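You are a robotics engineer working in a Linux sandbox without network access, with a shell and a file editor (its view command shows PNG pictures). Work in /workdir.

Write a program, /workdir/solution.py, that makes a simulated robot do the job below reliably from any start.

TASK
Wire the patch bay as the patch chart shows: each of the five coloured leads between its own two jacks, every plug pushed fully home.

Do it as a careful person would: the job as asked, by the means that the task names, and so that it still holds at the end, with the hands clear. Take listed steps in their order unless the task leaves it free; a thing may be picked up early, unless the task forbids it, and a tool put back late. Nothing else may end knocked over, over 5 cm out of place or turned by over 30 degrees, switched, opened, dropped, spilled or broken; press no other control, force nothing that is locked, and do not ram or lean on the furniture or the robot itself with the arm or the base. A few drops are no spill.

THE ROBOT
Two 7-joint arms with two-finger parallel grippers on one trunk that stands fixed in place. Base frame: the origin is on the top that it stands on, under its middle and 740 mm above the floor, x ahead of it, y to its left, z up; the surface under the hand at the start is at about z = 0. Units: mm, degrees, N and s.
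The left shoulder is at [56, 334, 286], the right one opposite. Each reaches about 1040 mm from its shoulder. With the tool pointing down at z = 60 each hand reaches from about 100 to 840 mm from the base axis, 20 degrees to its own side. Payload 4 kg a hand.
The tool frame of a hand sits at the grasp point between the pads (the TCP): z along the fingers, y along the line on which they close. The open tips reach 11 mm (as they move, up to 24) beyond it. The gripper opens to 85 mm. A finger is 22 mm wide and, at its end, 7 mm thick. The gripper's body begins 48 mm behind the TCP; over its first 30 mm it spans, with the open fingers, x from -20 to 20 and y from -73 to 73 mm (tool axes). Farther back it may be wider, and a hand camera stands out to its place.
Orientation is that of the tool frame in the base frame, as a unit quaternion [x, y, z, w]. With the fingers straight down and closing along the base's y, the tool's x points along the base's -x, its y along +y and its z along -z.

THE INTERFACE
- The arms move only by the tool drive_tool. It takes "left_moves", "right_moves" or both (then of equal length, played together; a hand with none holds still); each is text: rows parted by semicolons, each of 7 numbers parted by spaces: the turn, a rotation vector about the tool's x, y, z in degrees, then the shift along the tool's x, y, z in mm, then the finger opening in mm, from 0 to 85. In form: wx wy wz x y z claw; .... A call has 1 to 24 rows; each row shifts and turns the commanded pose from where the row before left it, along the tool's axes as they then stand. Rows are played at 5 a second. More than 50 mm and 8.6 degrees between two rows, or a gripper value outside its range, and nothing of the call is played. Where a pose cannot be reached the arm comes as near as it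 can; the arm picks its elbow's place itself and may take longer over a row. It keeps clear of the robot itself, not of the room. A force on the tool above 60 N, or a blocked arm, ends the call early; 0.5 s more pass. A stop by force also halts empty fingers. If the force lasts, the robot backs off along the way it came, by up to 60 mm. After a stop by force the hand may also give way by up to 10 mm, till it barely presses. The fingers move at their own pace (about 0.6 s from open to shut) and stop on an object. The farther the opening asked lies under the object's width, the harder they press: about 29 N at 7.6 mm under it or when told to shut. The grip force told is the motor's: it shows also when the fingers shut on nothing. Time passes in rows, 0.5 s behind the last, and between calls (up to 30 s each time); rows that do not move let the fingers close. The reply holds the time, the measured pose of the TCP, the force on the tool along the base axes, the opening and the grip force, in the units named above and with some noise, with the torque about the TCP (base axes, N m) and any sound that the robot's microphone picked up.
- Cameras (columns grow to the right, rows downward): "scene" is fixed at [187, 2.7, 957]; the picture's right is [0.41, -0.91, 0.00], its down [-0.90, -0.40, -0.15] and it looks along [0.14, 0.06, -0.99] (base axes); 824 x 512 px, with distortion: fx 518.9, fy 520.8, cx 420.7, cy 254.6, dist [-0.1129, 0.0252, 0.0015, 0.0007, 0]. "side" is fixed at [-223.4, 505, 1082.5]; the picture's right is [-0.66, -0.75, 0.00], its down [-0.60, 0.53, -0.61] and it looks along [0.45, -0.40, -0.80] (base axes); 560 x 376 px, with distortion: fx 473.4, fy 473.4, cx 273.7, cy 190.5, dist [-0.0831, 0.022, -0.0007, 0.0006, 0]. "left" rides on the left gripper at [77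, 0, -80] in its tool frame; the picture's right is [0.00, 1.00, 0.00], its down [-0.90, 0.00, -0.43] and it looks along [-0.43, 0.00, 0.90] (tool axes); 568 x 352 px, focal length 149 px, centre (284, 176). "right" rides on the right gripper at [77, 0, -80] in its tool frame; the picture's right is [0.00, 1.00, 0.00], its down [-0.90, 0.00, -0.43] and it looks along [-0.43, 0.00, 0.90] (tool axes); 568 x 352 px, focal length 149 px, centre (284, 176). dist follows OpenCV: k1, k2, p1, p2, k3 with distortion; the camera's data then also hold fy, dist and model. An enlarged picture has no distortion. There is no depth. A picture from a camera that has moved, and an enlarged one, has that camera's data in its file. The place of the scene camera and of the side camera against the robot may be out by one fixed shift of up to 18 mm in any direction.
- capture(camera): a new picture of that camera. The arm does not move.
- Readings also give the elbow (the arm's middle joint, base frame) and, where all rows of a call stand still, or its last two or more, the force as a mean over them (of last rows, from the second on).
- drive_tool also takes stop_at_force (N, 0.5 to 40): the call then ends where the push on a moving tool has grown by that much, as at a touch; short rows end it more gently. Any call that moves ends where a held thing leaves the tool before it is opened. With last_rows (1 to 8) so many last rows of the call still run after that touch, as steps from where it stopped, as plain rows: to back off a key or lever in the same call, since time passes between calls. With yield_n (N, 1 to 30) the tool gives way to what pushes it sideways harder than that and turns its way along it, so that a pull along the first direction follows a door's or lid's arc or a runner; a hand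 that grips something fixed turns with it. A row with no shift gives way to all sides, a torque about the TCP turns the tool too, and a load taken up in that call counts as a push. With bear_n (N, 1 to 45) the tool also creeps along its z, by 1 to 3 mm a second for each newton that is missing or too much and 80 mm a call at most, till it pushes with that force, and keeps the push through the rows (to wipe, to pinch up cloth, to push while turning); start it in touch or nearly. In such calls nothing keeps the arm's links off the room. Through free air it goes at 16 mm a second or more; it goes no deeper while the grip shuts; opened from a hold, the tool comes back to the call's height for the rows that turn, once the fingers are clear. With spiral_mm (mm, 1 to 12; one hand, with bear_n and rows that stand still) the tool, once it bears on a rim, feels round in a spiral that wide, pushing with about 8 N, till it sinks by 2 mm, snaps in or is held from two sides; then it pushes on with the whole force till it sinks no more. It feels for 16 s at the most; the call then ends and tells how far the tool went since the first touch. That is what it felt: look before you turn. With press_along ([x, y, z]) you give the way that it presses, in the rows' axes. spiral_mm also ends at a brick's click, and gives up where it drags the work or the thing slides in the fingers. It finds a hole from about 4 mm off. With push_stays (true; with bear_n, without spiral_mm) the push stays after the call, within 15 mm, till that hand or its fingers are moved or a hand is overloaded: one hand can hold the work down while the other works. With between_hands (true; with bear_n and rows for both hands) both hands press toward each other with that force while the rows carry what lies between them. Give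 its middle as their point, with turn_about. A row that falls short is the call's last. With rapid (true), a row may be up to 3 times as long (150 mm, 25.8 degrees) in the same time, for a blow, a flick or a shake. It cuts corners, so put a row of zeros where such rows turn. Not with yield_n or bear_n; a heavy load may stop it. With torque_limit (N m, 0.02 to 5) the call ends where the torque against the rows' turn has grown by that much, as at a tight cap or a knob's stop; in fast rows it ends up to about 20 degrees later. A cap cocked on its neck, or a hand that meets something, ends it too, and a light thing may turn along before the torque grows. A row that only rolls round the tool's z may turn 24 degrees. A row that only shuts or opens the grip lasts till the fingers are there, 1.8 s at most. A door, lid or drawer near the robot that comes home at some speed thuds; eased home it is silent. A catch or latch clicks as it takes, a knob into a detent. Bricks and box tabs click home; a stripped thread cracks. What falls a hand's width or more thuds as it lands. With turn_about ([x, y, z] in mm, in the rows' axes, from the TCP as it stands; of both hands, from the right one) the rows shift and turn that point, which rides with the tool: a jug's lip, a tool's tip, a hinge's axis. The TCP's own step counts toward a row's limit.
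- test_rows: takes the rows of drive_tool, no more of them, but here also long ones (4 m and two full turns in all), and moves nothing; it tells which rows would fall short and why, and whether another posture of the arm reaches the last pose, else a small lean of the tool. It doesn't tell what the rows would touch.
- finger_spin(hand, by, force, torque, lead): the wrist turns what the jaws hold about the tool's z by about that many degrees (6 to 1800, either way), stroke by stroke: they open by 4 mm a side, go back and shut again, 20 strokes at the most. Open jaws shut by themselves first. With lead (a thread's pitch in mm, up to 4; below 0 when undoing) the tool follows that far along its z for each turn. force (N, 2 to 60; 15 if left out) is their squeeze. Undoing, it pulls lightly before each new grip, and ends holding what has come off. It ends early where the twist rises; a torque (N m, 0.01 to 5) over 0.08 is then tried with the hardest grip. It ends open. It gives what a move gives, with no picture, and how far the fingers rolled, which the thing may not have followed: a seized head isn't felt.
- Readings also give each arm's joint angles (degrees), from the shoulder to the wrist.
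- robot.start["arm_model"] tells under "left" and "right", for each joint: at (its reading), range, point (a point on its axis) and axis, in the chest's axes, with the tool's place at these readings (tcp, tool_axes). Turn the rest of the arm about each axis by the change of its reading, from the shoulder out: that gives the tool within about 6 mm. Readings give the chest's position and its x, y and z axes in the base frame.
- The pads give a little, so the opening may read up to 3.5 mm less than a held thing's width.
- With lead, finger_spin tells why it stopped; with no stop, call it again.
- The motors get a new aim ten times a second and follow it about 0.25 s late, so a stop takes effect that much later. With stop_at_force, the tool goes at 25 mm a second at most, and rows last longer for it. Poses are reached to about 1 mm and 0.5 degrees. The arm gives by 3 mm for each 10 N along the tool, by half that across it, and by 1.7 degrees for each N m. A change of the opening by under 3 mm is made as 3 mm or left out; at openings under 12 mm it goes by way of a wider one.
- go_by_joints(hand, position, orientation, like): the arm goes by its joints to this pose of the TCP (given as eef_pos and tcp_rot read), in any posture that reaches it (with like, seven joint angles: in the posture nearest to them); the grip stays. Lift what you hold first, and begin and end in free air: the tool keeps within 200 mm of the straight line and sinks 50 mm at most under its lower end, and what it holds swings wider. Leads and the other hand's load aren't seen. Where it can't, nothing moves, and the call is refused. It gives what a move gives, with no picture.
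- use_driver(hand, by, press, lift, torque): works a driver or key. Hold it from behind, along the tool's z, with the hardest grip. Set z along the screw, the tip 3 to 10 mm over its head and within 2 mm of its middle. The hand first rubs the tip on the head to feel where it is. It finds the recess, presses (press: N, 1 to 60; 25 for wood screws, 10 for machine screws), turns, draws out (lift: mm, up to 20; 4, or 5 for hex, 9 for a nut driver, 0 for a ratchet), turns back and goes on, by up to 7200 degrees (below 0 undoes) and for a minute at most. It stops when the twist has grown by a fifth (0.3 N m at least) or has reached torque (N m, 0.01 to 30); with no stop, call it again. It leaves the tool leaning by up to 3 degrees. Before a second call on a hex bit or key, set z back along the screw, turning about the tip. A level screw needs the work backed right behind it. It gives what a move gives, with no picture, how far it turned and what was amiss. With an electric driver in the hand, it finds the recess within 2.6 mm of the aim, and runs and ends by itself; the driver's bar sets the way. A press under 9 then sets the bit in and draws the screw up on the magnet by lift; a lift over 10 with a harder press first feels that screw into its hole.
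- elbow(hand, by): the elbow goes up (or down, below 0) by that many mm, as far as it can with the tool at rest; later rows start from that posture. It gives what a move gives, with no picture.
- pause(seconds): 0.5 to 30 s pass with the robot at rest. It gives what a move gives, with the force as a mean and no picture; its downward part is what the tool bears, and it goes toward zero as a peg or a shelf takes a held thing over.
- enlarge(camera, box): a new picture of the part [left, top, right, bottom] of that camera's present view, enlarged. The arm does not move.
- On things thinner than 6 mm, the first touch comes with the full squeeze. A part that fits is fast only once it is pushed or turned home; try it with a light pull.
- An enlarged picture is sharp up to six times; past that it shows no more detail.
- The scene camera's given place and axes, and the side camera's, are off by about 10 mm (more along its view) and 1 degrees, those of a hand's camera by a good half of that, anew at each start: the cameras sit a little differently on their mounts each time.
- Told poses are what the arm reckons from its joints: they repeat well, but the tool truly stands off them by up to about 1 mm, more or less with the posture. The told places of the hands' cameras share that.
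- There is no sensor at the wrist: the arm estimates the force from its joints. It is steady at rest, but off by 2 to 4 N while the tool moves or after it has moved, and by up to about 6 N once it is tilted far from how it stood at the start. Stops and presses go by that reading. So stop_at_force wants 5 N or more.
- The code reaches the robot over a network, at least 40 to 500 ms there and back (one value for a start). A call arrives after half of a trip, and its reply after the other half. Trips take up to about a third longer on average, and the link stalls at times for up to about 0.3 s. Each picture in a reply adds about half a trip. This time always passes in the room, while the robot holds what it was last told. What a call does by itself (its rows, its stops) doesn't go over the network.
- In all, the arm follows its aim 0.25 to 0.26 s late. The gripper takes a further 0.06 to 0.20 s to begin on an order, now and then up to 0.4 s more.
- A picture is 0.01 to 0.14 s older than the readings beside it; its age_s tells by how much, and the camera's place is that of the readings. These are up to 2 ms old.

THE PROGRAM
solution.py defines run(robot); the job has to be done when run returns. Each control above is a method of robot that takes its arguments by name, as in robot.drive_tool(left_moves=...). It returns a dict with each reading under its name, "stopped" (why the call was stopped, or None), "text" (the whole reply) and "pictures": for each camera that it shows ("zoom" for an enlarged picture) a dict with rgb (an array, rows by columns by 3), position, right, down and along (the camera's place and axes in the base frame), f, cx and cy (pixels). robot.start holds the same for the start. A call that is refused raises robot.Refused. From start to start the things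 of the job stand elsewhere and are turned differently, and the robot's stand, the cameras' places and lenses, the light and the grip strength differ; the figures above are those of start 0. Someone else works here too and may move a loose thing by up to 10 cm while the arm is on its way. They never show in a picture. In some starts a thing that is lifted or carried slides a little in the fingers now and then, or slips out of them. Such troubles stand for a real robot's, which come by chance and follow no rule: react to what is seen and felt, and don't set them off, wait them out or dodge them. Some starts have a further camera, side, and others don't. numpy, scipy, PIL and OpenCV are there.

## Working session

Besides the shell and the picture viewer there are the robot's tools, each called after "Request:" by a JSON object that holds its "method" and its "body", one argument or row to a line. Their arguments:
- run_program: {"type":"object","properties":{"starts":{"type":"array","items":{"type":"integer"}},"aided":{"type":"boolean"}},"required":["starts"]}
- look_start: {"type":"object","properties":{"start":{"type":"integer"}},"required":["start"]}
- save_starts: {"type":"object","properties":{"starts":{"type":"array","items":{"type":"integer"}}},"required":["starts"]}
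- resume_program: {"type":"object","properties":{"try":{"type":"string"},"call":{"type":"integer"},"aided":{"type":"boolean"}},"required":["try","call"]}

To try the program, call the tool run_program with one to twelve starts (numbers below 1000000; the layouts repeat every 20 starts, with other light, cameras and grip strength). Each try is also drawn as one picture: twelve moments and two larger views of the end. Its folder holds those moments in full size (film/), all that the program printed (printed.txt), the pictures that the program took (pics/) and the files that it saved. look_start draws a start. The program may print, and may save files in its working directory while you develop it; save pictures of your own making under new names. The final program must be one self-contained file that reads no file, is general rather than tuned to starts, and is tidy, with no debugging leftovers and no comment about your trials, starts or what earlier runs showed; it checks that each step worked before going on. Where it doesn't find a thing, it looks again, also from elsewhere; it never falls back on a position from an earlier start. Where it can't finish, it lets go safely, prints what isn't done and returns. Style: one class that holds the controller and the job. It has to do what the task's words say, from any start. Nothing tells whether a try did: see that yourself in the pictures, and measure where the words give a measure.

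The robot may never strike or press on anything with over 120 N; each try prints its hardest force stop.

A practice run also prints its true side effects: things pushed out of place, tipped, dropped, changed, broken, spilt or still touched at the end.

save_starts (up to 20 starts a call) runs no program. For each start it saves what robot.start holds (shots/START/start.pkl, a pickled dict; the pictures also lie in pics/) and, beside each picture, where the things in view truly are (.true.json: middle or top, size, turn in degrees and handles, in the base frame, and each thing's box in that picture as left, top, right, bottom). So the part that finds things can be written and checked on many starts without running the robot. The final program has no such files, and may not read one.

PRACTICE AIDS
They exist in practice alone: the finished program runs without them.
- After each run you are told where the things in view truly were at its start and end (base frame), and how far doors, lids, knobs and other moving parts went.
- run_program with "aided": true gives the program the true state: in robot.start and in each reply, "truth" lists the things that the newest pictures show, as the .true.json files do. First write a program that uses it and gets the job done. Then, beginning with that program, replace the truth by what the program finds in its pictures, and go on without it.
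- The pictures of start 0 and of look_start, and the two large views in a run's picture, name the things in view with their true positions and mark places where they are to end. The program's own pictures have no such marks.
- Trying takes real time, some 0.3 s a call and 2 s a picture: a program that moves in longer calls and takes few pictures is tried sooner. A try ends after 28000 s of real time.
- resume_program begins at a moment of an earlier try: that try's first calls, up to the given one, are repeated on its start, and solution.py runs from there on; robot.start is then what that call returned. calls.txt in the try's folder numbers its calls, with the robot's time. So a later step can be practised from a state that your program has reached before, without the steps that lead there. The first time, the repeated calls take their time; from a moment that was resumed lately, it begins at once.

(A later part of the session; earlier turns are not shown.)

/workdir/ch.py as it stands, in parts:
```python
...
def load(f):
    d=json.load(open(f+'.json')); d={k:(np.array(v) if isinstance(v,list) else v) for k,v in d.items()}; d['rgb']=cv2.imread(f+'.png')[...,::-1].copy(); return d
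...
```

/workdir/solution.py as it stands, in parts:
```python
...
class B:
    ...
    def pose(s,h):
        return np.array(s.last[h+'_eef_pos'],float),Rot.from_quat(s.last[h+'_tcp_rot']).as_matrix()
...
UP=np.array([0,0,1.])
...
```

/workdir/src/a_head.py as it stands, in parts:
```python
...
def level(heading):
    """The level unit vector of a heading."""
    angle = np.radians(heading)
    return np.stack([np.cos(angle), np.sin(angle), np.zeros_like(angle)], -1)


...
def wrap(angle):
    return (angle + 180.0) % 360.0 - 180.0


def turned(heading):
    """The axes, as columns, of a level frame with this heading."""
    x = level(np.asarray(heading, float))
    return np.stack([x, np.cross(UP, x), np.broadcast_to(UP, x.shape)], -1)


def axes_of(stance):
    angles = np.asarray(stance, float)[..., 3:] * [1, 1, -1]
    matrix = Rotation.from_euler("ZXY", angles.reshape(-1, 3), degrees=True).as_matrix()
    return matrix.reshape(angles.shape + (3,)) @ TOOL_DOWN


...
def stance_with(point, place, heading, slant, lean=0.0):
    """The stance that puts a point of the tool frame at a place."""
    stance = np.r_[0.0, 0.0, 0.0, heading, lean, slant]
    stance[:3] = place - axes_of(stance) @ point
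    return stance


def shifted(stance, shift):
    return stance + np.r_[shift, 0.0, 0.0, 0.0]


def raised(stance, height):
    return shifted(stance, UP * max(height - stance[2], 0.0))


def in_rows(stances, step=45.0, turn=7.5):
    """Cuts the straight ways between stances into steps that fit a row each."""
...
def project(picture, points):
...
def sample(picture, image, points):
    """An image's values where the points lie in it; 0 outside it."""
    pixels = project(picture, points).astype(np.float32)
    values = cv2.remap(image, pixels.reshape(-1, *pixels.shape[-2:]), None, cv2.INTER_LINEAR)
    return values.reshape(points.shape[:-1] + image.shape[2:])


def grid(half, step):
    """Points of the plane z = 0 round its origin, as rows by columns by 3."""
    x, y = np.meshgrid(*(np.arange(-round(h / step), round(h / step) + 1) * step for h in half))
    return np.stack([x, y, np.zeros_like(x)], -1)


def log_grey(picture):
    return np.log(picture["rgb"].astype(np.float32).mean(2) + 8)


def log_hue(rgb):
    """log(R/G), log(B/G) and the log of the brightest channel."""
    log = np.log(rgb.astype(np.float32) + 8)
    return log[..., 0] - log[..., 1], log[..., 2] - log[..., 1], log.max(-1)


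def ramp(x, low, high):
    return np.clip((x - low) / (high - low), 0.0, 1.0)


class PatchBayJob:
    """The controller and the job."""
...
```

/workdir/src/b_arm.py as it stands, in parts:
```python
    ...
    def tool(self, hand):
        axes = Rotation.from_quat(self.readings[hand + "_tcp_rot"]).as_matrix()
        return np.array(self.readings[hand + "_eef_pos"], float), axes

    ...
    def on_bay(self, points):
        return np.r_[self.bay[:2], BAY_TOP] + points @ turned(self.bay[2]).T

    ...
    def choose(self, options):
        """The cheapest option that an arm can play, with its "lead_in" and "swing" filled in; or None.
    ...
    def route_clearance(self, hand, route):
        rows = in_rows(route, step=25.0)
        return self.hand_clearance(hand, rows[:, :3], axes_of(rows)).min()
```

```bash
cd /workdir/src; cat > c_move.py <<'E'
    # ------------------------------------------------------------ motion

    def row_texts(self, hand, stances, step=45.0, turn=7.5):
        """The rows that take the hand from where it is through the stances."""
        rows = in_rows([self.stance(hand, stances[0][3]), *stances], step, turn)
        axes = axes_of(rows)
        back = axes[:-1].transpose(0, 2, 1)
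        turns = Rotation.from_matrix(back @ axes[1:]).as_rotvec(degrees=True) if len(rows) > 1 else []
        shifts = (back @ np.diff(rows[:, :3], axis=0)[..., None])[..., 0]
        return [" ".join(f"{x:.3f}" for x in (*w, *s, self.openings[hand])) for w, s in zip(turns, shifts)]

    def drive(self, hand, rows, **guard):
        """Plays rows; False if the robot stopped them early."""
        for first in range(0, len(rows), 24):
            self.readings = self.robot.drive_tool(**{hand + "_moves": ";".join(rows[first:first + 24])}, **guard)
            if self.readings["stopped"]:
                return False
        return True

    def move(self, hand, stances, step=45.0, turn=7.5, **guard):
        """Goes through the stances; False if the hand did not arrive."""
        if not self.drive(hand, self.row_texts(hand, stances, step, turn), **guard):
            return False
        miss = self.stance(hand, stances[-1][3]) - stances[-1]
        return np.linalg.norm(miss[:3]) < 5 and np.linalg.norm(miss[3:]) < 3

    def set_fingers(self, hand, opening):
        self.openings[hand] = opening
        self.drive(hand, [f"0 0 0 0 0 0 {opening}"] * 2)

    def begin(self, plan):
        """Brings the hand to the first stance of a chosen plan."""
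        hand, lead_in = plan["hand"], plan["lead_in"]
        self.parked.discard(hand)
        if plan["swing"] is not None:
            self.move(hand, [raised(self.stance(hand), SAFE_Z)])
            try:
                self.readings = self.robot.go_by_joints(
                    hand=hand, position=lead_in[0][:3].tolist(), like=np.degrees(plan["swing"]).tolist(),
                    orientation=Rotation.from_matrix(axes_of(lead_in[0])).as_quat().tolist())
            except self.robot.Refused:
                return False
        return self.move(hand, [*lead_in, plan["route"][0]])

    def park(self, hand):
        """Draws a hand up beside its own shoulder, on the side away from the other arm."""
        if hand in self.parked:
            return
        side = 1 if hand == "left" else -1
        foot = self.models[hand]["points"][1] * [1, 1, 0]
        heading = self.stance(hand)[3]
        options = []
        for bearing in side * np.arange(-15.0, 91.0, 15.0):
            for turn in (0, -60, 60, -120, 120, 180):
                stance = np.r_[foot + 290 * level(bearing) + 360 * UP, heading + turn, 0, 0]
                if self.route_clearance(hand, [stance]) > 40:
                    options.append({"hand": hand, "route": [stance], "cost": abs(bearing - 75 * side) / 20})
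        plan = self.choose(options)
        if plan and self.begin(plan):
            self.parked.add(hand)

    def take_turn(self, hand):
        """Clears the other arm out of this one's way."""
        self.park(HANDS[hand == "left"])

E
cat > d_see.py <<'E'
    # ------------------------------------------------------------ pictures

    def corrected(self, picture, mount):
        """The picture with its camera's place and axes set right by a mount's shift and turn."""
        axes = np.column_stack([picture["right"], picture["down"], picture["along"]])
        right, down, along = (axes @ Rotation.from_rotvec(mount[3:], degrees=True).as_matrix()).T
        return dict(picture, position=picture["position"] + axes @ mount[:3], right=right, down=down, along=along)

    def told_camera(self, hand):
        """The hand's camera as it stands now, from its place on the tool at the start."""
        start = self.robot.start
        first = start["pictures"][hand]
        place, axes = self.tool(hand)
        turn = axes @ Rotation.from_quat(start[hand + "_tcp_rot"]).as_matrix().T
        return dict(first, position=place + turn @ (first["position"] - start[hand + "_eef_pos"]),
                    **{axis: turn @ first[axis] for axis in ("right", "down", "along")})

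    def photograph(self, hand, points, radius):
        """An enlarged picture of these points and of what lies within the radius round them."""
        mount = self.mounts.get(hand, np.zeros(6))
        camera = self.corrected(self.told_camera(hand), mount)
        around = np.reshape(points, (-1, 1, 3)) + radius * np.array(
            [camera["right"], -camera["right"], camera["down"], -camera["down"]])
        pixels = project(camera, around.reshape(-1, 3))
        size = np.array(camera["rgb"].shape[1::-1], float)
        low, high = np.clip(pixels.min(0), 0, size), np.clip(pixels.max(0), 0, size)
        half = size / 2 * np.clip(((high - low) / size).max(), 1 / 6, 1)
        middle = np.clip((low + high) / 2, half, size - half)
        box = [int(x) for x in np.rint(np.r_[middle - half, middle + half])]
        told = self.robot.enlarge(camera=hand, box=box)["pictures"]["zoom"]
        return dict(self.corrected(told, mount), told=told)

    def views_of(self, hand, target, distance, slants=(0.0, 20.0, 35.0)):
        """Options that hold the hand's camera this far from a target, with the fingers out of the way."""
        options = []
        for heading in self.stance(hand)[3] + np.arange(-180.0, 180.0, 22.5):
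            for slant in slants:
                stance = stance_with(CAMERA_AT + [0, 0, distance], target, heading, slant)
                if self.route_clearance(hand, [stance, raised(stance, SAFE_Z)]) > 10:
                    options.append({"hand": hand, "route": [stance], "cost": slant / 30})
        return options

    def search(self, score, start, spread, rounds=12, count=200):
        """Climbs a score by random trials in a narrowing cloud; the best trial and its score."""
        best, spread = np.array(start, float), np.array(spread, float)
        for _ in range(rounds):
            trials = best + spread * self.random.standard_normal((count, len(best)))
            trials[0] = best
            scores = score(trials)
            order = np.argsort(-scores)
            best, spread = trials[order[0]], 0.4 * spread + 0.6 * trials[order[:count // 8]].std(0)
        return best, scores[order[0]]

    # ------------------------------------------------------------ the bay

    @staticmethod
    def ring_map(grey, step):
        """How much each pixel of a top view looks like the middle of a jack."""
        reach = int(13 / step)
        radius = np.hypot(*np.mgrid[-reach:reach + 1, -reach:reach + 1]) * step

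        def band(inner, outer):
            weights = np.clip(np.minimum(radius - inner, outer - radius) / step + 0.5, 0, 1)
            return cv2.filter2D(grey, -1, weights / weights.sum())

        ring = band(4.5, 7.5)
        return np.minimum(ring - band(9, 12), 2 * (ring - band(-9, 2.5)))

    def find_bay(self, picture, middle, half):
        """The bay's x, y and heading from its grid of jacks, and the share of them that show."""
        step = 1.5
        points = grid(np.add(half, 100), step) + np.r_[middle, BAY_TOP]
        rings = np.clip(self.ring_map(sample(picture, log_grey(picture), points), step) / 0.15, -0.3, 1)
        rings = cv2.GaussianBlur(cv2.dilate(rings, np.ones((3, 3))), (0, 0), 1)
        edge, (rows, cols) = int(100 / step), rings.shape
        best = (None, -1.0)
        for heading in np.arange(-200.0, -20.0, 1.5):
            offsets = np.rint(JACKS @ turned(heading).T / step).astype(int)
            total = sum(rings[edge + j:rows - edge + j, edge + i:cols - edge + i] for i, j, _ in offsets)
            _, value, _, (col, row) = cv2.minMaxLoc(total / len(JACKS))
            if value > best[1]:
                best = (np.r_[points[row + edge, col + edge, :2], heading], value)
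        return best

    def ring_sightings(self, picture, bay):
        """The jacks that show plainly in a picture, and their pixels."""
        step = 0.33
        marks, pixels = [], []
        for jack in JACKS:
            points = np.r_[bay[:2], BAY_TOP] + (jack + grid((21, 21), step)) @ turned(bay[2]).T
            grey = sample(picture, log_grey(picture), points)
            if grey.min() == 0:
                continue
            radius = np.hypot(*np.mgrid[-33:34, -33:34]) * step
            ring = ramp(radius, 3.2, 3.8) * ramp(radius, 8.3, 7.7)
            match = cv2.matchTemplate(grey, ring.astype(np.float32), cv2.TM_CCOEFF_NORMED)
            quality, offset = self.peak(match)
            if quality > 0.8:
                marks.append(jack)
                pixels.append(project(picture, points[len(points) // 2, len(points) // 2]
                                      + turned(bay[2]) @ np.r_[offset * step, 0]))
        return np.reshape(marks, (-1, 3)), np.reshape(pixels, (-1, 2))

    @staticmethod
    def peak(match):
        """The height of a map's peak and its place from the map's middle, to a part of a pixel."""
        _, height, _, (col, row) = cv2.minMaxLoc(match)
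        if not (0 < row < match.shape[0] - 1 and 0 < col < match.shape[1] - 1):
            return 0.0, np.zeros(2)
        lines = np.array([match[row, col - 1:col + 2], match[row - 1:row + 2, col]])
        fine = (lines[:, 2] - lines[:, 0]) / np.maximum(4 * lines[:, 1] - 2 * lines[:, 0] - 2 * lines[:, 2], 1e-9)
        return height, [col, row] + fine - (np.array(match.shape[::-1]) - 1) / 2

    @staticmethod
    def top_points(pose, marks):
        """Marks of the bay's top in the base frame, for a pose of x, y, heading, rise and two tilts."""
        tilt = Rotation.from_rotvec([pose[4], pose[5], 0], degrees=True).as_matrix()
        return np.r_[pose[:2], BAY_TOP + pose[3]] + marks @ (turned(pose[2]) @ tilt).T

    def calibrate(self, hand):
        """Looks at the jacks from several sides and works out how the hand's camera sits on its mount."""
        self.take_turn(hand)
        self.mounts.pop(hand, None)
        sightings, seen_from, pictures = [], [], []
        for _ in range(7):
            options = self.views_of(hand, self.on_bay(np.zeros(3)), 230.0 if len(sightings) % 2 else 290.0)
            for option in options if seen_from else ():
                apart = (Rotation.from_matrix(axes_of(option["route"][0])) * Rotation.concatenate(seen_from).inv())
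                option["cost"] = -np.minimum(np.degrees(apart.magnitude()), 75).min() / 15
            plan = self.choose(options)
            if not plan:
                break
            self.begin(plan)
            seen_from.append(Rotation.from_matrix(self.tool(hand)[1]))
            picture = self.photograph(hand, self.on_bay(JACKS), 60.0)
            bay, share = self.find_bay(picture, self.bay[:2], (130, 130))
            if share < 0.5:
                continue
            if np.linalg.norm(bay[:2] - self.bay[:2]) > 25:
                sightings = []
            self.bay = bay
            marks, pixels = self.ring_sightings(picture, bay)
            if len(marks) >= 6:
                sightings.append((picture, marks, pixels))
            if len(sightings) == 4:
                break
        if len(sightings) < 3:
            return False

        def misfit(x):
            misses = [(project(self.corrected(picture, x[:6]), self.top_points(x[6:], marks)) - pixels).ravel()
                      for picture, marks, pixels in sightings]
            return np.r_[np.concatenate(misses), x[:3] / 6, x[3:6] / 1.0, x[9] / 0.5, x[10:] / 0.3]

        fit = least_squares(misfit, np.r_[np.zeros(6), self.bay, np.zeros(3)], loss="soft_l1")
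        self.mounts[hand], self.bay = fit.x[:6], fit.x[6:9]
        self.sightings = sightings; print("calib", hand, fit.x.round(2), np.sqrt(np.mean(fit.fun[:-9] ** 2)).round(2), [len(s[1]) for s in sightings])  # DEV
        return True

    # ------------------------------------------------------------ the chart

    @staticmethod
    def on_chart(charts, spots):
        """Spots of the chart's face, counted from the middle of its diagram, for a batch of chart poses."""
        up_face = spots[:, 1] + CHART_PANEL_AT
        local = np.column_stack([spots[:, 0], up_face * np.sin(CHART_LEAN), up_face * np.cos(CHART_LEAN)])
        return (charts * [1, 1, 0])[:, None] + local @ turned(charts[:, 2]).transpose(0, 2, 1)

    def find_chart(self, pictures):
        """The chart's x, y and heading, from its dark diagram on the pale card, and how plainly it shows."""
        along = np.linspace(-0.9, 0.9, 8)
        rim = np.vstack([[(t, s) for t in along for s in (-1, 1)], [(s, t) for t in along[1:-1] for s in (-1, 1)]])
        normals = np.where(np.abs(rim) == 1, rim, 0)
        dark = [rim * CHART_PANEL_HALF - normals * inset for inset in (3, 8)]
        pale = [rim * CHART_PANEL_HALF + normals * [wide, high] for wide, high in ((4, 3), (30, 5), (65, 4))]
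        greys = [cv2.GaussianBlur(log_grey(picture), (0, 0), 1.0) for picture in pictures]

        def score(charts):
            total = 0.0
            for picture, grey in zip(pictures, greys):
                inside = sample(picture, grey, self.on_chart(charts, np.vstack(dark))).reshape(len(charts), 2, -1)
                outside = sample(picture, grey, self.on_chart(charts, np.vstack(pale))).reshape(len(charts), 3, -1)
                contrast = ramp(outside[:, :, None] - inside[:, None], 0.1, 0.8) * (inside[:, None] > 0)
                total = total + contrast.mean((1, 2, 3))
            return total / len(pictures)

        aside, behind, turn = np.meshgrid(np.arange(-260, 261, 20), np.arange(90, 350, 6), np.arange(-21, 22, 6))
        places = self.on_bay(np.stack([aside, behind, 0 * turn], -1).reshape(-1, 3))
        charts = np.column_stack([places[:, :2], self.bay[2] + turn.ravel()])
        starts = charts[np.argsort(-score(charts))[:4]]
        return max((self.search(score, start, [8, 8, 3]) for start in starts), key=lambda found: found[1])

    def read_chart(self, picture):
        """Each colour's two jacks, from the dots of the diagram; None if they don't read plainly."""
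        spots = (CHART_DOTS[:, None] + grid((3, 3), 1.5)[..., :2].reshape(-1, 2)).reshape(-1, 2)
        colours = sample(picture, picture["rgb"], self.on_chart(self.chart[None], spots)).reshape(len(JACKS), -1, 3)
        red, blue, light = log_hue(np.median(colours, 1))
        names = list(HUES)
        hues = np.array([HUES[name] for name in names for _ in range(2)])
        cost = np.hypot(red[:, None] - hues[:, 0], blue[:, None] - hues[:, 1])
        whites = [name == "white" for name in names for _ in range(2)]
        cost[:, whites] += (light.max() - light)[:, None]
        dots, slots = linear_sum_assignment(cost)
        print("chart cost", cost[dots, slots].round(2), np.round(light.max() - light, 2))  # DEV
        if cost[dots, slots].max() > 0.55:
            return None
        return {name: sorted(dots[slots // 2 == k].tolist()) for k, name in enumerate(names)}

E
cat > z_test1.py <<'E'

def run(robot):
    import pickle, time
    J = PatchBayJob(robot); t0=time.time()
    pics = list(robot.start["pictures"].values())
    found = [J.find_bay(p, (380, 170), (260, 440)) for p in pics]
    J.bay = np.median([b for b, s in found if s > 0.5], 0)
    J.chart, q = J.find_chart(pics); print(J.bay, J.chart, q, time.time()-t0)
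    log = {}
    for hand in ("right", "left"):
        print(J.calibrate(hand), J.readings["t"], time.time()-t0)
        log[hand] = [s[0] for s in J.sightings]
        centre = J.on_chart(J.chart[None], np.zeros((1, 2)))[0, 0]
        o = [x for x in J.views_of(hand, centre, 300.0, (25.0, 45.0)) if abs(wrap(x["route"][0][3] - J.chart[2] - 90)) < 50]
        plan = J.choose(o)
        if plan:
            J.begin(plan); p = J.photograph(hand, centre, 170.0); log[hand + "_chart"] = p
            J.chart, q = J.find_chart([p]); print(J.chart, q, J.read_chart(p))
        side = -1 if hand == "left" else 1
        target = J.on_bay(np.array([side * 170, 0, -BAY_TOP]))
        plan = J.choose(J.views_of(hand, target, 400.0, (0.0, 20.0)))
        J.begin(plan); s = plan["route"][0]; log[hand + "_over"] = []
        for d in (-60, 60):
            J.move(hand, [shifted(s, axes_of(s)[:, 1] * d)]); log[hand + "_over"].append(J.photograph(hand, target, 230.0))
        print(J.readings["t"], time.time()-t0)
    log["mounts"] = J.mounts; log["bay"] = J.bay; log["chart"] = J.chart
    pickle.dump(log, open("log.pkl", "wb"))
E
cd ..; cat src/[a-d]_*.py src/z_test1.py > solution.py; cat > off1.py <<'E'
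import pickle,types,time
exec(open('solution.py').read())
import json,glob
for i in range(20):
    s=pickle.load(open(f'shots/{i}/start.pkl','rb')); J=PatchBayJob(types.SimpleNamespace(start=s)); t0=time.time()
    pics=list(s['pictures'].values())
    J.bay=np.median([J.find_bay(p,(380,170),(260,440))[0] for p in pics],0)
    J.chart,q=J.find_chart(pics)
    c=[t for t in json.load(open(f'shots/{i}/pics/000_scene.true.json'))['things'] if 'chart' in t['name']]
    tr=np.r_[(np.array(c[0]['centre'])-96.5*turned(c[0]['yaw'])[:,1])[:2],c[0]['yaw']] if c else J.chart
    print(i,J.chart.round(),(J.chart-tr).round(),round(q,2),[ (np.round(f[0]-tr).tolist(),round(float(f[1]),2)) for f in [J.find_chart([p]) for p in pics]],round(time.time()-t0,1))
E
python3 off1.py
```

```text
0 [528. -17. -90.] [15. 11. -1.] 0.41 [([16.0, 18.0, -1.0], 0.72), ([8.0, 1.0, 1.0], 0.65), ([-5.0, 12.0, -1.0], 0.61), ([-18.0, 22.0, -0.0], 0.84)] 3.8
1 [ 505.   33. -134.] [-0. -4. -0.] 0.43 [([7.0, 6.0, 0.0], 0.51), ([-0.0, -6.0, 1.0], 0.83), ([111.0, 288.0, 33.0], 0.35), ([23.0, -11.0, -1.0], 0.62)] 4.0
2 [ 543.   72. -139.] [0. 0. 0.] 0.38 [([41.0, 36.0, 0.0], 0.64), ([-33.0, -25.0, -1.0], 0.5), ([10.0, -10.0, -0.0], 0.45), ([26.0, -4.0, -1.0], 0.75)] 4.1
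3 [496.  63. -93.] [ 6. -7. -2.] 0.52 [([-6.0, -5.0, 0.0], 0.92), ([11.0, -9.0, -0.0], 0.81), ([2.0, -7.0, -1.0], 0.78), ([-14.0, -25.0, 0.0], 0.91)] 4.3
4 [492.  73. -90.] [17. -0.  0.] 0.52 [([18.0, 7.0, -1.0], 0.53), ([14.0, -4.0, 2.0], 0.69), ([3.0, 1.0, 1.0], 0.79), ([18.0, -4.0, 0.0], 0.57)] 3.2
5 [ 578.  158. -135.] [0. 0. 0.] 0.54 [([-4.0, 4.0, -0.0], 0.73), ([-4.0, 1.0, -1.0], 0.75), ([-0.0, -10.0, -0.0], 0.62), ([10.0, -2.0, -1.0], 0.88)] 3.3
6 [514. 138. -88.] [23.  3.  0.] 0.43 [([8.0, -32.0, 0.0], 0.59), ([27.0, 1.0, 1.0], 0.81), ([-0.0, 6.0, 0.0], 0.86), ([20.0, 21.0, -0.0], 0.64)] 4.1
7 [ 468.   29. -136.] [17.  9. -8.] 0.38 [([5.0, -1.0, 0.0], 0.68), ([10.0, -19.0, 0.0], 0.8), ([247.0, 157.0, 11.0], 0.24), ([-9.0, 12.0, 2.0], 0.74)] 4.3
8 [ 455.   35. -132.] [ 1. -8. -1.] 0.49 [([-2.0, 6.0, 0.0], 0.48), ([-2.0, -9.0, -0.0], 0.88), ([4.0, -4.0, -1.0], 0.64), ([8.0, -27.0, 1.0], 0.62)] 3.3
9 [498. -64. -90.] [8. 5. 0.] 0.67 [([1.0, 4.0, 1.0], 0.8), ([9.0, -3.0, 1.0], 0.69), ([5.0, 9.0, 0.0], 0.93), ([12.0, 2.0, 2.0], 0.82)] 2.8
10 [470. 110. -91.] [0. 0. 0.] 0.49 [([-0.0, -1.0, 1.0], 0.83), ([8.0, -13.0, 2.0], 0.66), ([21.0, -16.0, -1.0], 0.6), ([9.0, 12.0, -0.0], 0.6)] 3.0
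11 [ 538.  136. -133.] [ 2. -3. -0.] 0.63 [([7.0, 3.0, -1.0], 0.84), ([0.0, -4.0, -0.0], 0.59), ([35.0, 28.0, 3.0], 0.5), ([-0.0, -4.0, -0.0], 0.9)] 3.5
12 [506. -21. -95.] [ 4. -1.  1.] 0.62 [([11.0, 38.0, 0.0], 0.63), ([1.0, 0.0, 0.0], 0.84), ([5.0, 1.0, 1.0], 0.75), ([-7.0, -9.0, 2.0], 0.93)] 4.5
13 [ 568.  133. -137.] [0. 0. 0.] 0.53 [([-44.0, 59.0, -15.0], 0.48), ([-2.0, -1.0, 0.0], 0.82), ([-1.0, 6.0, 2.0], 0.67), ([-5.0, -9.0, -0.0], 0.9)] 2.8
14 [491. -11. -92.] [3. 1. 1.] 0.47 [([4.0, 17.0, 0.0], 0.62), ([5.0, -13.0, 2.0], 0.58), ([10.0, -31.0, 3.0], 0.63), ([-3.0, -0.0, -0.0], 0.67)] 3.0
15 [ 547.   76. -135.] [ 9. -3. -1.] 0.48 [([21.0, -3.0, -2.0], 0.65), ([4.0, -4.0, -1.0], 0.78), ([1.0, 11.0, 0.0], 0.41), ([9.0, -8.0, -1.0], 0.82)] 3.1
16 [496.  99. -90.] [  8. -10.  -1.] 0.54 [([7.0, -57.0, 2.0], 0.42), ([3.0, -5.0, -0.0], 0.79), ([7.0, 3.0, -1.0], 0.79), ([18.0, -19.0, -1.0], 0.78)] 2.9
17 [450. 154. -89.] [3. 8. 0.] 0.61 [([28.0, 9.0, 0.0], 0.76), ([9.0, -4.0, -1.0], 0.7), ([3.0, 11.0, -0.0], 0.83), ([4.0, 5.0, 1.0], 0.94)] 2.4
18 [538. -10. -92.] [ 5.  3. -1.] 0.43 [([34.0, 24.0, -0.0], 0.43), ([5.0, 0.0, 0.0], 0.57), ([3.0, 4.0, -1.0], 0.67), ([31.0, 8.0, 2.0], 0.66)] 2.3
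19 [482.  -4. -94.] [ 10. -10.  -0.] 0.5 [([27.0, -2.0, -0.0], 0.55), ([-2.0, -8.0, 0.0], 0.76), ([9.0, -3.0, -1.0], 0.79), ([10.0, -22.0, 1.0], 0.84)] 2.9
```

```bash
cd /workdir && ls && wc -l src/* && cat src/a_head.py
```

```text
base.py
ch.py
col.py
exp1.py
exp2.py
exp3.py
exp4.py
exp5.py
feas.py
kin.py
mont.py
off1.py
pics
runs
shots
shp.py
solution.py
src
start0
tile.py
tr.py
v
vis1.py
  189 src/a_head.py
  202 src/b_arm.py
   65 src/c_move.py
  208 src/d_see.py
   27 src/z_test1.py
  691 total
"""Wire a patch bay as its chart shows.

Each plug is taken with the hand at a slant, stood upright and pushed into its
jack. The hand cameras find the bay, the chart and the plugs, and every move is
tried on a model of the arm and the desk before it is made.

Lengths are in mm. A "stance" is a pose of the tool as six numbers: x, y, z,
heading (the side that the camera is on), lean (about that heading) and slant
(of the fingers toward that heading), the angles in degrees.
"""
import cv2
import numpy as np
from scipy.optimize import least_squares, linear_sum_assignment
from scipy.spatial.transform import Rotation

HANDS = ("left", "right")
UP = np.array([0.0, 0.0, 1.0])
TOOL_DOWN = np.diag([1.0, -1.0, -1.0])
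CAMERA_AT = np.array([77.0, 0.0, -80.0])

# The bay, in its own frame: origin in the middle of its top, y toward the outputs.
BAY_HALF = np.array([137.0, 67.0])
BAY_TOP = 53.0
JACKS = np.array([[38.0 * (col - 2.5), 23.0 * row, 0.0] for row in (1, -1) for col in range(6)])

# The chart, in its own frame: origin in the middle of its front foot, y toward its back.
CHART_LEAN = np.radians(26.5)
CHART_HALF_WIDTH, CHART_DEPTH, CHART_TOP = 210.0, 193.0, 265.0
CHART_PANEL_AT, CHART_PANEL_HALF = 197.0, np.array([127.0, 68.0])
CHART_DOTS = JACKS[:, :2] * [1.045, 1.08]

# A plug, along its axis from the middle of its barrel.
BARREL_RADIUS, PIN_RADIUS = 7.0, 3.175
BOOT_END, BARREL_HALF, PIN_TIP = -28.0, 18.0, 48.0

# Colours as log(R/G) and log(B/G).
HUES = {"green": (-0.62, -0.65), "blue": (-0.35, 0.47), "white": (0.05, -0.15),
        "red": (1.0, -0.22), "yellow": (0.25, -1.25)}

PAD_HALF, PAD_END = 11.0, 23.5
GAP = 26.0          # finger opening round a plug
SAFE_Z = 215.0      # tool height for travel


def mirrored(balls, axis):
    balls = np.array(balls, float)
    other = balls.copy()
    other[:, axis] *= -1
    return np.vstack([balls, other])


# The hand as balls (x, y, z, radius) in the tool frame, the fingers' ends first.
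HAND_BALLS = np.vstack([
    mirrored(mirrored([[6.5, 16, 19, 4.5], [6, 17, 9, 6], [6, 18, -3, 7], [6, 19, -14, 7]], 0), 1),
    mirrored(mirrored([[6, 32, -24, 9], [11, 19, -26, 10], [6, 44, -42, 11], [6, 55, -64, 13],
                       [10, 16, -48, 12], [6, 40, -76, 13]], 0), 1),
    mirrored([[-43, 8, -86, 16], [-43, 8, -112, 16], [60, 28, -135, 29]], 1),
    [[79, 0, -94, 26], [52, 0, -112, 18], [55, 0, -150, 30], [0, 0, -105, 43], [0, 0, -140, 45],
     [0, 0, -180, 45], [0, 0, -220, 48], [0, 0, -265, 56], [0, 0, -310, 58]]])
FINGER_BALLS = 16


def unit(v):
    return v / np.linalg.norm(v, axis=-1, keepdims=True)


def level(heading):
    """The level unit vector of a heading."""
    angle = np.radians(heading)
    return np.stack([np.cos(angle), np.sin(angle), np.zeros_like(angle)], -1)


def heading_of(v):
    return np.degrees(np.arctan2(v[..., 1], v[..., 0]))


def wrap(angle):
    return (angle + 180.0) % 360.0 - 180.0


def turned(heading):
    """The axes, as columns, of a level frame with this heading."""
    x = level(np.asarray(heading, float))
    return np.stack([x, np.cross(UP, x), np.broadcast_to(UP, x.shape)], -1)


def axes_of(stance):
    angles = np.asarray(stance, float)[..., 3:] * [1, 1, -1]
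    matrix = Rotation.from_euler("ZXY", angles.reshape(-1, 3), degrees=True).as_matrix()
    return matrix.reshape(angles.shape + (3,)) @ TOOL_DOWN


def stance_of(place, axes):
    angles = Rotation.from_matrix(axes @ TOOL_DOWN).as_euler("ZXY", degrees=True)
    return np.r_[place, angles * [1, 1, -1]]


def stance_with(point, place, heading, slant, lean=0.0):
    """The stance that puts a point of the tool frame at a place."""
    stance = np.r_[0.0, 0.0, 0.0, heading, lean, slant]
    stance[:3] = place - axes_of(stance) @ point
    return stance


def shifted(stance, shift):
    return stance + np.r_[shift, 0.0, 0.0, 0.0]


def raised(stance, height):
    return shifted(stance, UP * max(height - stance[2], 0.0))


def in_rows(stances, step=45.0, turn=7.5):
    """Cuts the straight ways between stances into steps that fit a row each."""
    rows = [stances[0]]
    for a, b in zip(stances, stances[1:]):
        count = max(np.linalg.norm(b[:3] - a[:3]) / step, np.linalg.norm(b[3:] - a[3:]) / turn)
        if count > 1e-6:
            rows.extend(np.linspace(a, b, int(np.ceil(count)) + 1)[1:])
    return np.array(rows)


def to_segment(points, a, b):
    along = np.clip((points - a) @ (b - a) / ((b - a) @ (b - a)), 0.0, 1.0)
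    return np.linalg.norm(points - a - along[..., None] * (b - a), axis=-1)


def project(picture, points):
    ray = points - picture["position"]
    depth = np.maximum(ray @ picture["along"], 1.0)
    x, y = ray @ picture["right"] / depth, ray @ picture["down"] / depth
    if "dist" in picture:
        r2 = np.minimum(x * x + y * y, 1.5)
        gain = 1 + picture["dist"][0] * r2 + picture["dist"][1] * r2 * r2
        x, y = x * gain, y * gain
    return np.stack([picture["cx"] + picture["f"] * x,
                     picture["cy"] + picture.get("fy", picture["f"]) * y], -1)


def ray_of(picture, pixel):
    x, y = (np.asarray(pixel) - [picture["cx"], picture["cy"]]).T / picture["f"]
    return unit(picture["along"] + np.multiply.outer(x, picture["right"]) + np.multiply.outer(y, picture["down"]))


def sample(picture, image, points):
    """An image's values where the points lie in it; 0 outside it."""
    pixels = project(picture, points).astype(np.float32)
    values = cv2.remap(image, pixels.reshape(-1, *pixels.shape[-2:]), None, cv2.INTER_LINEAR)
    return values.reshape(points.shape[:-1] + image.shape[2:])


def grid(half, step):
    """Points of the plane z = 0 round its origin, as rows by columns by 3."""
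    x, y = np.meshgrid(*(np.arange(-round(h / step), round(h / step) + 1) * step for h in half))
    return np.stack([x, y, np.zeros_like(x)], -1)


def log_grey(picture):
    return np.log(picture["rgb"].astype(np.float32).mean(2) + 8)


def log_hue(rgb):
    """log(R/G), log(B/G) and the log of the brightest channel."""
    log = np.log(rgb.astype(np.float32) + 8)
    return log[..., 0] - log[..., 1], log[..., 2] - log[..., 1], log.max(-1)


def ramp(x, low, high):
    return np.clip((x - low) / (high - low), 0.0, 1.0)


class PatchBayJob:
    """The controller and the job."""

    def __init__(self, robot):
        self.robot = robot
        self.readings = robot.start
        self.random = np.random.default_rng(0)
        chest, axes = np.array(robot.start["chest position"]), np.array(robot.start["chest axes"])
        self.models = {hand: self.arm_model(robot.start["arm_model"][hand], chest, axes) for hand in HANDS}
        self.openings = dict.fromkeys(HANDS, 85.0)
        self.parked = set()
        self.mounts = {}        # hand: how its camera truly sits against its told place
        self.bay = None         # x, y, heading
        self.chart = None       # x, y, heading
        self.wiring = {}        # colour: its two jacks
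        self.seated = {}        # jack: colour
        self.loose = {}         # colour: its loose plugs as last seen
```

```bash
cd /workdir && cat src/b_arm.py src/c_move.py
```

```text
    # ------------------------------------------------------------ arm model

    @staticmethod
    def arm_model(told, chest, axes):
        spins = unit(np.array(told["axis"]) @ axes)
        return {"at": np.radians(told["at"]), "range": np.radians(told["range"]),
                "points": chest + np.array(told["point"]) @ axes, "spins": spins,
                "skews": np.array([np.cross(np.eye(3), spin) for spin in spins]),
                "tcp": chest + np.array(told["tcp"]) @ axes,
                "axes": Rotation.from_matrix((np.array(told["tool_axes"]) @ axes).T).as_matrix()}

    def forward(self, hand, joints):
        """Tool place and axes, joint places and joint axes for a batch of postures."""
        model = self.models[hand]
        turn, shift = np.tile(np.eye(3), (len(joints), 1, 1)), np.zeros((len(joints), 3))
        points, spins = [], []
        for angle, point, spin, skew in zip((joints - model["at"]).T, model["points"], model["spins"], model["skews"]):
            points.append(turn @ point + shift)
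            spins.append(turn @ spin)
            angle = angle[:, None, None]
            turn = turn @ (np.eye(3) + np.sin(angle) * skew + (1 - np.cos(angle)) * (skew @ skew))
            shift = points[-1] - turn @ point
        return turn @ model["tcp"] + shift, turn @ model["axes"], np.stack(points, 1), np.stack(spins, 1)

    def step_toward(self, hand, joints, stances):
        """One least-squares step of a batch of postures, as the arm takes it, and how far off they were."""
        place, axes, points, spins = self.forward(hand, joints)
        twist = Rotation.from_matrix(axes_of(stances) @ axes.transpose(0, 2, 1)).as_rotvec()
        error = np.hstack([(stances[:, :3] - place) / 1000, twist])
        motion = np.concatenate([np.cross(spins, place[:, None] - points) / 1000, spins], 2)
        low, high = self.models[hand]["range"].T
        free = np.ones(joints.shape)
        for _ in range(2):
            weighted = motion * free[..., None]
            system = motion.transpose(0, 2, 1) @ weighted + 1e-4 * np.eye(6)
            change = np.clip((weighted @ np.linalg.solve(system, error[..., None]))[..., 0], -0.5, 0.5)
            free[(joints + change < low) | (joints + change > high)] = 1e-4
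        return np.clip(joints + change, low, high), np.linalg.norm(error * [1000, 1000, 1000, 200, 200, 200], axis=1)

    def posture(self, hand):
        return np.radians(self.readings[hand + "_joint angles"])

    def tool(self, hand):
        axes = Rotation.from_quat(self.readings[hand + "_tcp_rot"]).as_matrix()
        return np.array(self.readings[hand + "_eef_pos"], float), axes

    def stance(self, hand, near=0.0):
        """The hand's stance, with its heading within half a turn of the one given."""
        stance = stance_of(*self.tool(hand))
        stance[3] = near + wrap(stance[3] - near)
        return stance

    # ------------------------------------------------------------ clearances

    def on_bay(self, points):
        return np.r_[self.bay[:2], BAY_TOP] + points @ turned(self.bay[2]).T

    def in_bay(self, points):
        return (points - np.r_[self.bay[:2], BAY_TOP]) @ turned(self.bay[2])

    def room_distance(self, points):
        """How far points are from the bay, its plugs, the chart and the wall behind the chart."""
        local = self.in_bay(points)
        out = np.concatenate([np.abs(local[..., :2]) - BAY_HALF, local[..., 2:]], -1)
        distance = np.linalg.norm(np.maximum(out, 0), axis=-1) + np.minimum(out.max(-1), 0)
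        over = np.maximum(local[..., 2] - (BARREL_HALF - BOOT_END), 0) ** 2
        for jack in self.seated:
            aside = (local[..., 0] - JACKS[jack, 0]) ** 2 + (local[..., 1] - JACKS[jack, 1]) ** 2
            distance = np.minimum(distance, np.sqrt(aside + over) - BARREL_RADIUS)
        x, y, z = np.moveaxis((points - np.r_[self.chart[:2], 0]) @ turned(self.chart[2]), -1, 0)
        ahead = z * np.sin(CHART_LEAN) - y * np.cos(CHART_LEAN)
        chart = np.maximum(np.maximum(np.abs(x) - CHART_HALF_WIDTH, z - CHART_TOP), ahead)
        wall = CHART_DEPTH - y
        return np.minimum(distance, np.minimum(chart, wall) - 8)

    def body_distance(self, hand, points):
        """How far points are from the mast, the arms' feet and the other arm."""
        other = HANDS[hand == "left"]
        rods = [([-100, 0, 80], [45, 0, 80], 42), ([0, 0, 0], [0, 0, 60], 48), ([0, 0, 100], [-200, 0, 950], 30)]
        for model in self.models.values():
            rods.append((model["points"][1] * [1, 1, 0], model["points"][1], 55))
        tool, _, joints, _ = self.forward(other, self.posture(other)[None])
        chain = [*joints[0, [1, 3, 5]], tool[0]]
        rods += [(a, b, 75) for a, b in zip(chain, chain[1:])]
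        return np.min([to_segment(points, np.array(a, float), np.array(b, float)) - r for a, b, r in rods], 0)

    def hand_clearance(self, hand, places, axes):
        """The least room round the hand in each pose; the fingers' ends may touch the desk."""
        points = places[..., None, :] + HAND_BALLS[:, :3] @ np.swapaxes(axes, -1, -2)
        distance = self.room_distance(points)
        rest = points[..., FINGER_BALLS:, :]
        distance[..., FINGER_BALLS:] = np.min(
            [distance[..., FINGER_BALLS:], rest[..., 2], self.body_distance(hand, rest)], 0)
        return (distance - HAND_BALLS[:, 3]).min(-1)

    def arm_clearance(self, hand, joints):
        """The least room round the elbow and forearm in each posture."""
        points = self.forward(hand, joints)[2]
        points = np.stack([(points[:, 1] + 2 * points[:, 3]) / 3, points[:, 3],
                           (points[:, 3] + points[:, 4]) / 2, points[:, 4], points[:, 5]], 1)
        distance = np.min([self.room_distance(points), self.body_distance(hand, points), points[..., 2]], 0)
        return distance.min(1) - 58

    # ------------------------------------------------------------ planning

    def follow(self, hand, joints, routes):
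        """Plays routes on the model from these postures: each one's strain, inf where it fails."""
        limits = self.models[hand]["range"]
        length = max(map(len, routes))
        routes = np.array([np.vstack([route, np.tile(route[-1], (length - len(route), 1))]) for route in routes])
        joints, strain = joints.copy(), np.zeros(len(routes))
        for row in range(length):
            live = np.flatnonzero(np.isfinite(strain))
            if not len(live):
                break
            now = joints[live]
            for _ in range(3):
                now, error = self.step_toward(hand, now, routes[live, row])
            slack = np.degrees(np.minimum(now - limits[:, 0], limits[:, 1] - now))
            room = self.arm_clearance(hand, now)
            jump = np.degrees(np.abs(now - joints[live]).max(1))
            cost = (ramp(slack.min(1), 12, 0) + 2 * ramp(slack[:, [3, 5]].min(1), 8, 0) + 2 * ramp(room, 30, 0)
                    + ramp(np.degrees(now[:, 3]), 40, 15) + ramp(jump, 14, 30))
            cost[(error > 1.5) | (room < 0) | (jump > 30)] = np.inf
            joints[live], strain[live] = now, np.maximum(strain[live], cost)
        return strain

    def postures_for(self, hand, stances):
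        """For each stance, elbow-up postures with the elbow swung differently; NaN where there is none."""
        foot = self.models[hand]["points"][1]
        wrists = stances[:, :3] - 310 * axes_of(stances)[..., 2] - foot
        spin = self.models[hand]["spins"][0, 2]
        found = []
        for swing in (0, -35, 35, -70, 70):
            joints = np.tile(np.radians([0.0, 30, swing, 95, 0, 60, 0]), (len(stances), 1))
            place, _, points, _ = self.forward(hand, joints[:1])
            joints[:, 0] = np.radians(wrap(spin * (heading_of(wrists) - heading_of(points[0, 5] - foot))))
            place, axes, _, spins = self.forward(hand, joints)
            want = axes_of(stances)[..., 0]
            joints[:, 6] = np.clip(np.arctan2(np.sum(np.cross(axes[..., 0], want) * spins[:, 6], 1),
                                              np.sum(axes[..., 0] * want, 1)), -3.0, 3.0)
            for _ in range(14):
                joints, error = self.step_toward(hand, joints, stances)
            joints[error > 0.5] = np.nan
            found.append(joints)
        return np.stack(found, 1)

    def swing_is_clear(self, hand, start, end):
        """Whether the arm stays clear, and near the straight line, while its joints go from start to end."""
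        joints = np.linspace(start, end, 25)
        places, axes, _, _ = self.forward(hand, joints)
        return (places[:, 2].min() > min(places[0, 2], places[-1, 2]) - 40
                and to_segment(places, places[0], places[-1] + 0.01).max() < 180
                and self.hand_clearance(hand, places, axes).min() > 0 and self.arm_clearance(hand, joints).min() > 0)

    def choose(self, options):
        """The cheapest option that an arm can play, with its "lead_in" and "swing" filled in; or None.

        An option has a hand, a cost and a route of stances. The hand rises, comes over the route's
        beginning, either in a straight line or by a swing of its joints, and sinks to it.
        """
        ranked = []
        for hand in HANDS:
            mine = sorted((option for option in options if option["hand"] == hand), key=lambda o: o["cost"])[:40]
            if not mine:
                continue
            here, posture = self.stance(hand), self.posture(hand)
            tops = np.array([raised(option["route"][0], SAFE_Z) for option in mine])
            trials = []
            for option, top, postures in zip(mine, tops, self.postures_for(hand, tops)):
                for laps in (-360, 0, 360):
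                    start = np.r_[here[:3], top[3] + wrap(here[3] - top[3]) + laps, here[4:]]
                    rows = in_rows([start, raised(start, SAFE_Z), top])
                    if abs(start[3] - top[3]) < 300 and self.hand_clearance(
                            hand, rows[1:, :3], axes_of(rows[1:])).min(initial=0) >= 0:
                        trials.append((dict(option, lead_in=[start, raised(start, SAFE_Z), top], swing=None),
                                       posture, len(rows) / 50))
                trials += [(dict(option, lead_in=[top], swing=joints), joints, 0.4 + np.abs(joints - posture).max() / 4)
                           for joints in postures if np.isfinite(joints).all()]
            if trials:
                strains = self.follow(hand, np.array([joints for _, joints, _ in trials]),
                                      [in_rows([*plan["lead_in"], *plan["route"]]) for plan, _, _ in trials])
                ranked += [dict(plan, cost=plan["cost"] + effort + strain)
                           for (plan, _, effort), strain in zip(trials, strains) if np.isfinite(strain)]
        for plan in sorted(ranked, key=lambda p: p["cost"]):
            hand = plan["hand"]
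            if plan["swing"] is None or self.swing_is_clear(hand, self.risen_posture(hand), plan["swing"]):
                return plan
        return None

    def risen_posture(self, hand):
        joints = self.posture(hand)[None]
        here = self.stance(hand)
        for stance in in_rows([here, raised(here, SAFE_Z)]):
            for _ in range(2):
                joints, _ = self.step_toward(hand, joints, stance[None])
        return joints[0]

    def route_clearance(self, hand, route):
        rows = in_rows(route, step=25.0)
        return self.hand_clearance(hand, rows[:, :3], axes_of(rows)).min()

    # ------------------------------------------------------------ motion

    def row_texts(self, hand, stances, step=45.0, turn=7.5):
        """The rows that take the hand from where it is through the stances."""
        rows = in_rows([self.stance(hand, stances[0][3]), *stances], step, turn)
        axes = axes_of(rows)
        back = axes[:-1].transpose(0, 2, 1)
        turns = Rotation.from_matrix(back @ axes[1:]).as_rotvec(degrees=True) if len(rows) > 1 else []
        shifts = (back @ np.diff(rows[:, :3], axis=0)[..., None])[..., 0]
        return [" ".join(f"{x:.3f}" for x in (*w, *s, self.openings[hand])) for w, s in zip(turns, shifts)]

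    def drive(self, hand, rows, **guard):
        """Plays rows; False if the robot stopped them early."""
        for first in range(0, len(rows), 24):
            self.readings = self.robot.drive_tool(**{hand + "_moves": ";".join(rows[first:first + 24])}, **guard)
            if self.readings["stopped"]:
                return False
        return True

    def move(self, hand, stances, step=45.0, turn=7.5, **guard):
        """Goes through the stances; False if the hand did not arrive."""
        if not self.drive(hand, self.row_texts(hand, stances, step, turn), **guard):
            return False
        miss = self.stance(hand, stances[-1][3]) - stances[-1]
        return np.linalg.norm(miss[:3]) < 5 and np.linalg.norm(miss[3:]) < 3

    def set_fingers(self, hand, opening):
        self.openings[hand] = opening
        self.drive(hand, [f"0 0 0 0 0 0 {opening}"] * 2)

    def begin(self, plan):
        """Brings the hand to the first stance of a chosen plan."""
        hand, lead_in = plan["hand"], plan["lead_in"]
        self.parked.discard(hand)
        if plan["swing"] is not None:
            self.move(hand, [raised(self.stance(hand), SAFE_Z)])
            try:
                self.readings = self.robot.go_by_joints(
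                    hand=hand, position=lead_in[0][:3].tolist(), like=np.degrees(plan["swing"]).tolist(),
                    orientation=Rotation.from_matrix(axes_of(lead_in[0])).as_quat().tolist())
            except self.robot.Refused:
                return False
        return self.move(hand, [*lead_in, plan["route"][0]])

    def park(self, hand):
        """Draws a hand up beside its own shoulder, on the side away from the other arm."""
        if hand in self.parked:
            return
        side = 1 if hand == "left" else -1
        foot = self.models[hand]["points"][1] * [1, 1, 0]
        heading = self.stance(hand)[3]
        options = []
        for bearing in side * np.arange(-15.0, 91.0, 15.0):
            for turn in (0, -60, 60, -120, 120, 180):
                stance = np.r_[foot + 290 * level(bearing) + 360 * UP, heading + turn, 0, 0]
                if self.route_clearance(hand, [stance]) > 40:
                    options.append({"hand": hand, "route": [stance], "cost": abs(bearing - 75 * side) / 20})
        plan = self.choose(options)
        if plan and self.begin(plan):
            self.parked.add(hand)

    def take_turn(self, hand):
        """Clears the other arm out of this one's way."""
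        self.park(HANDS[hand == "left"])
```

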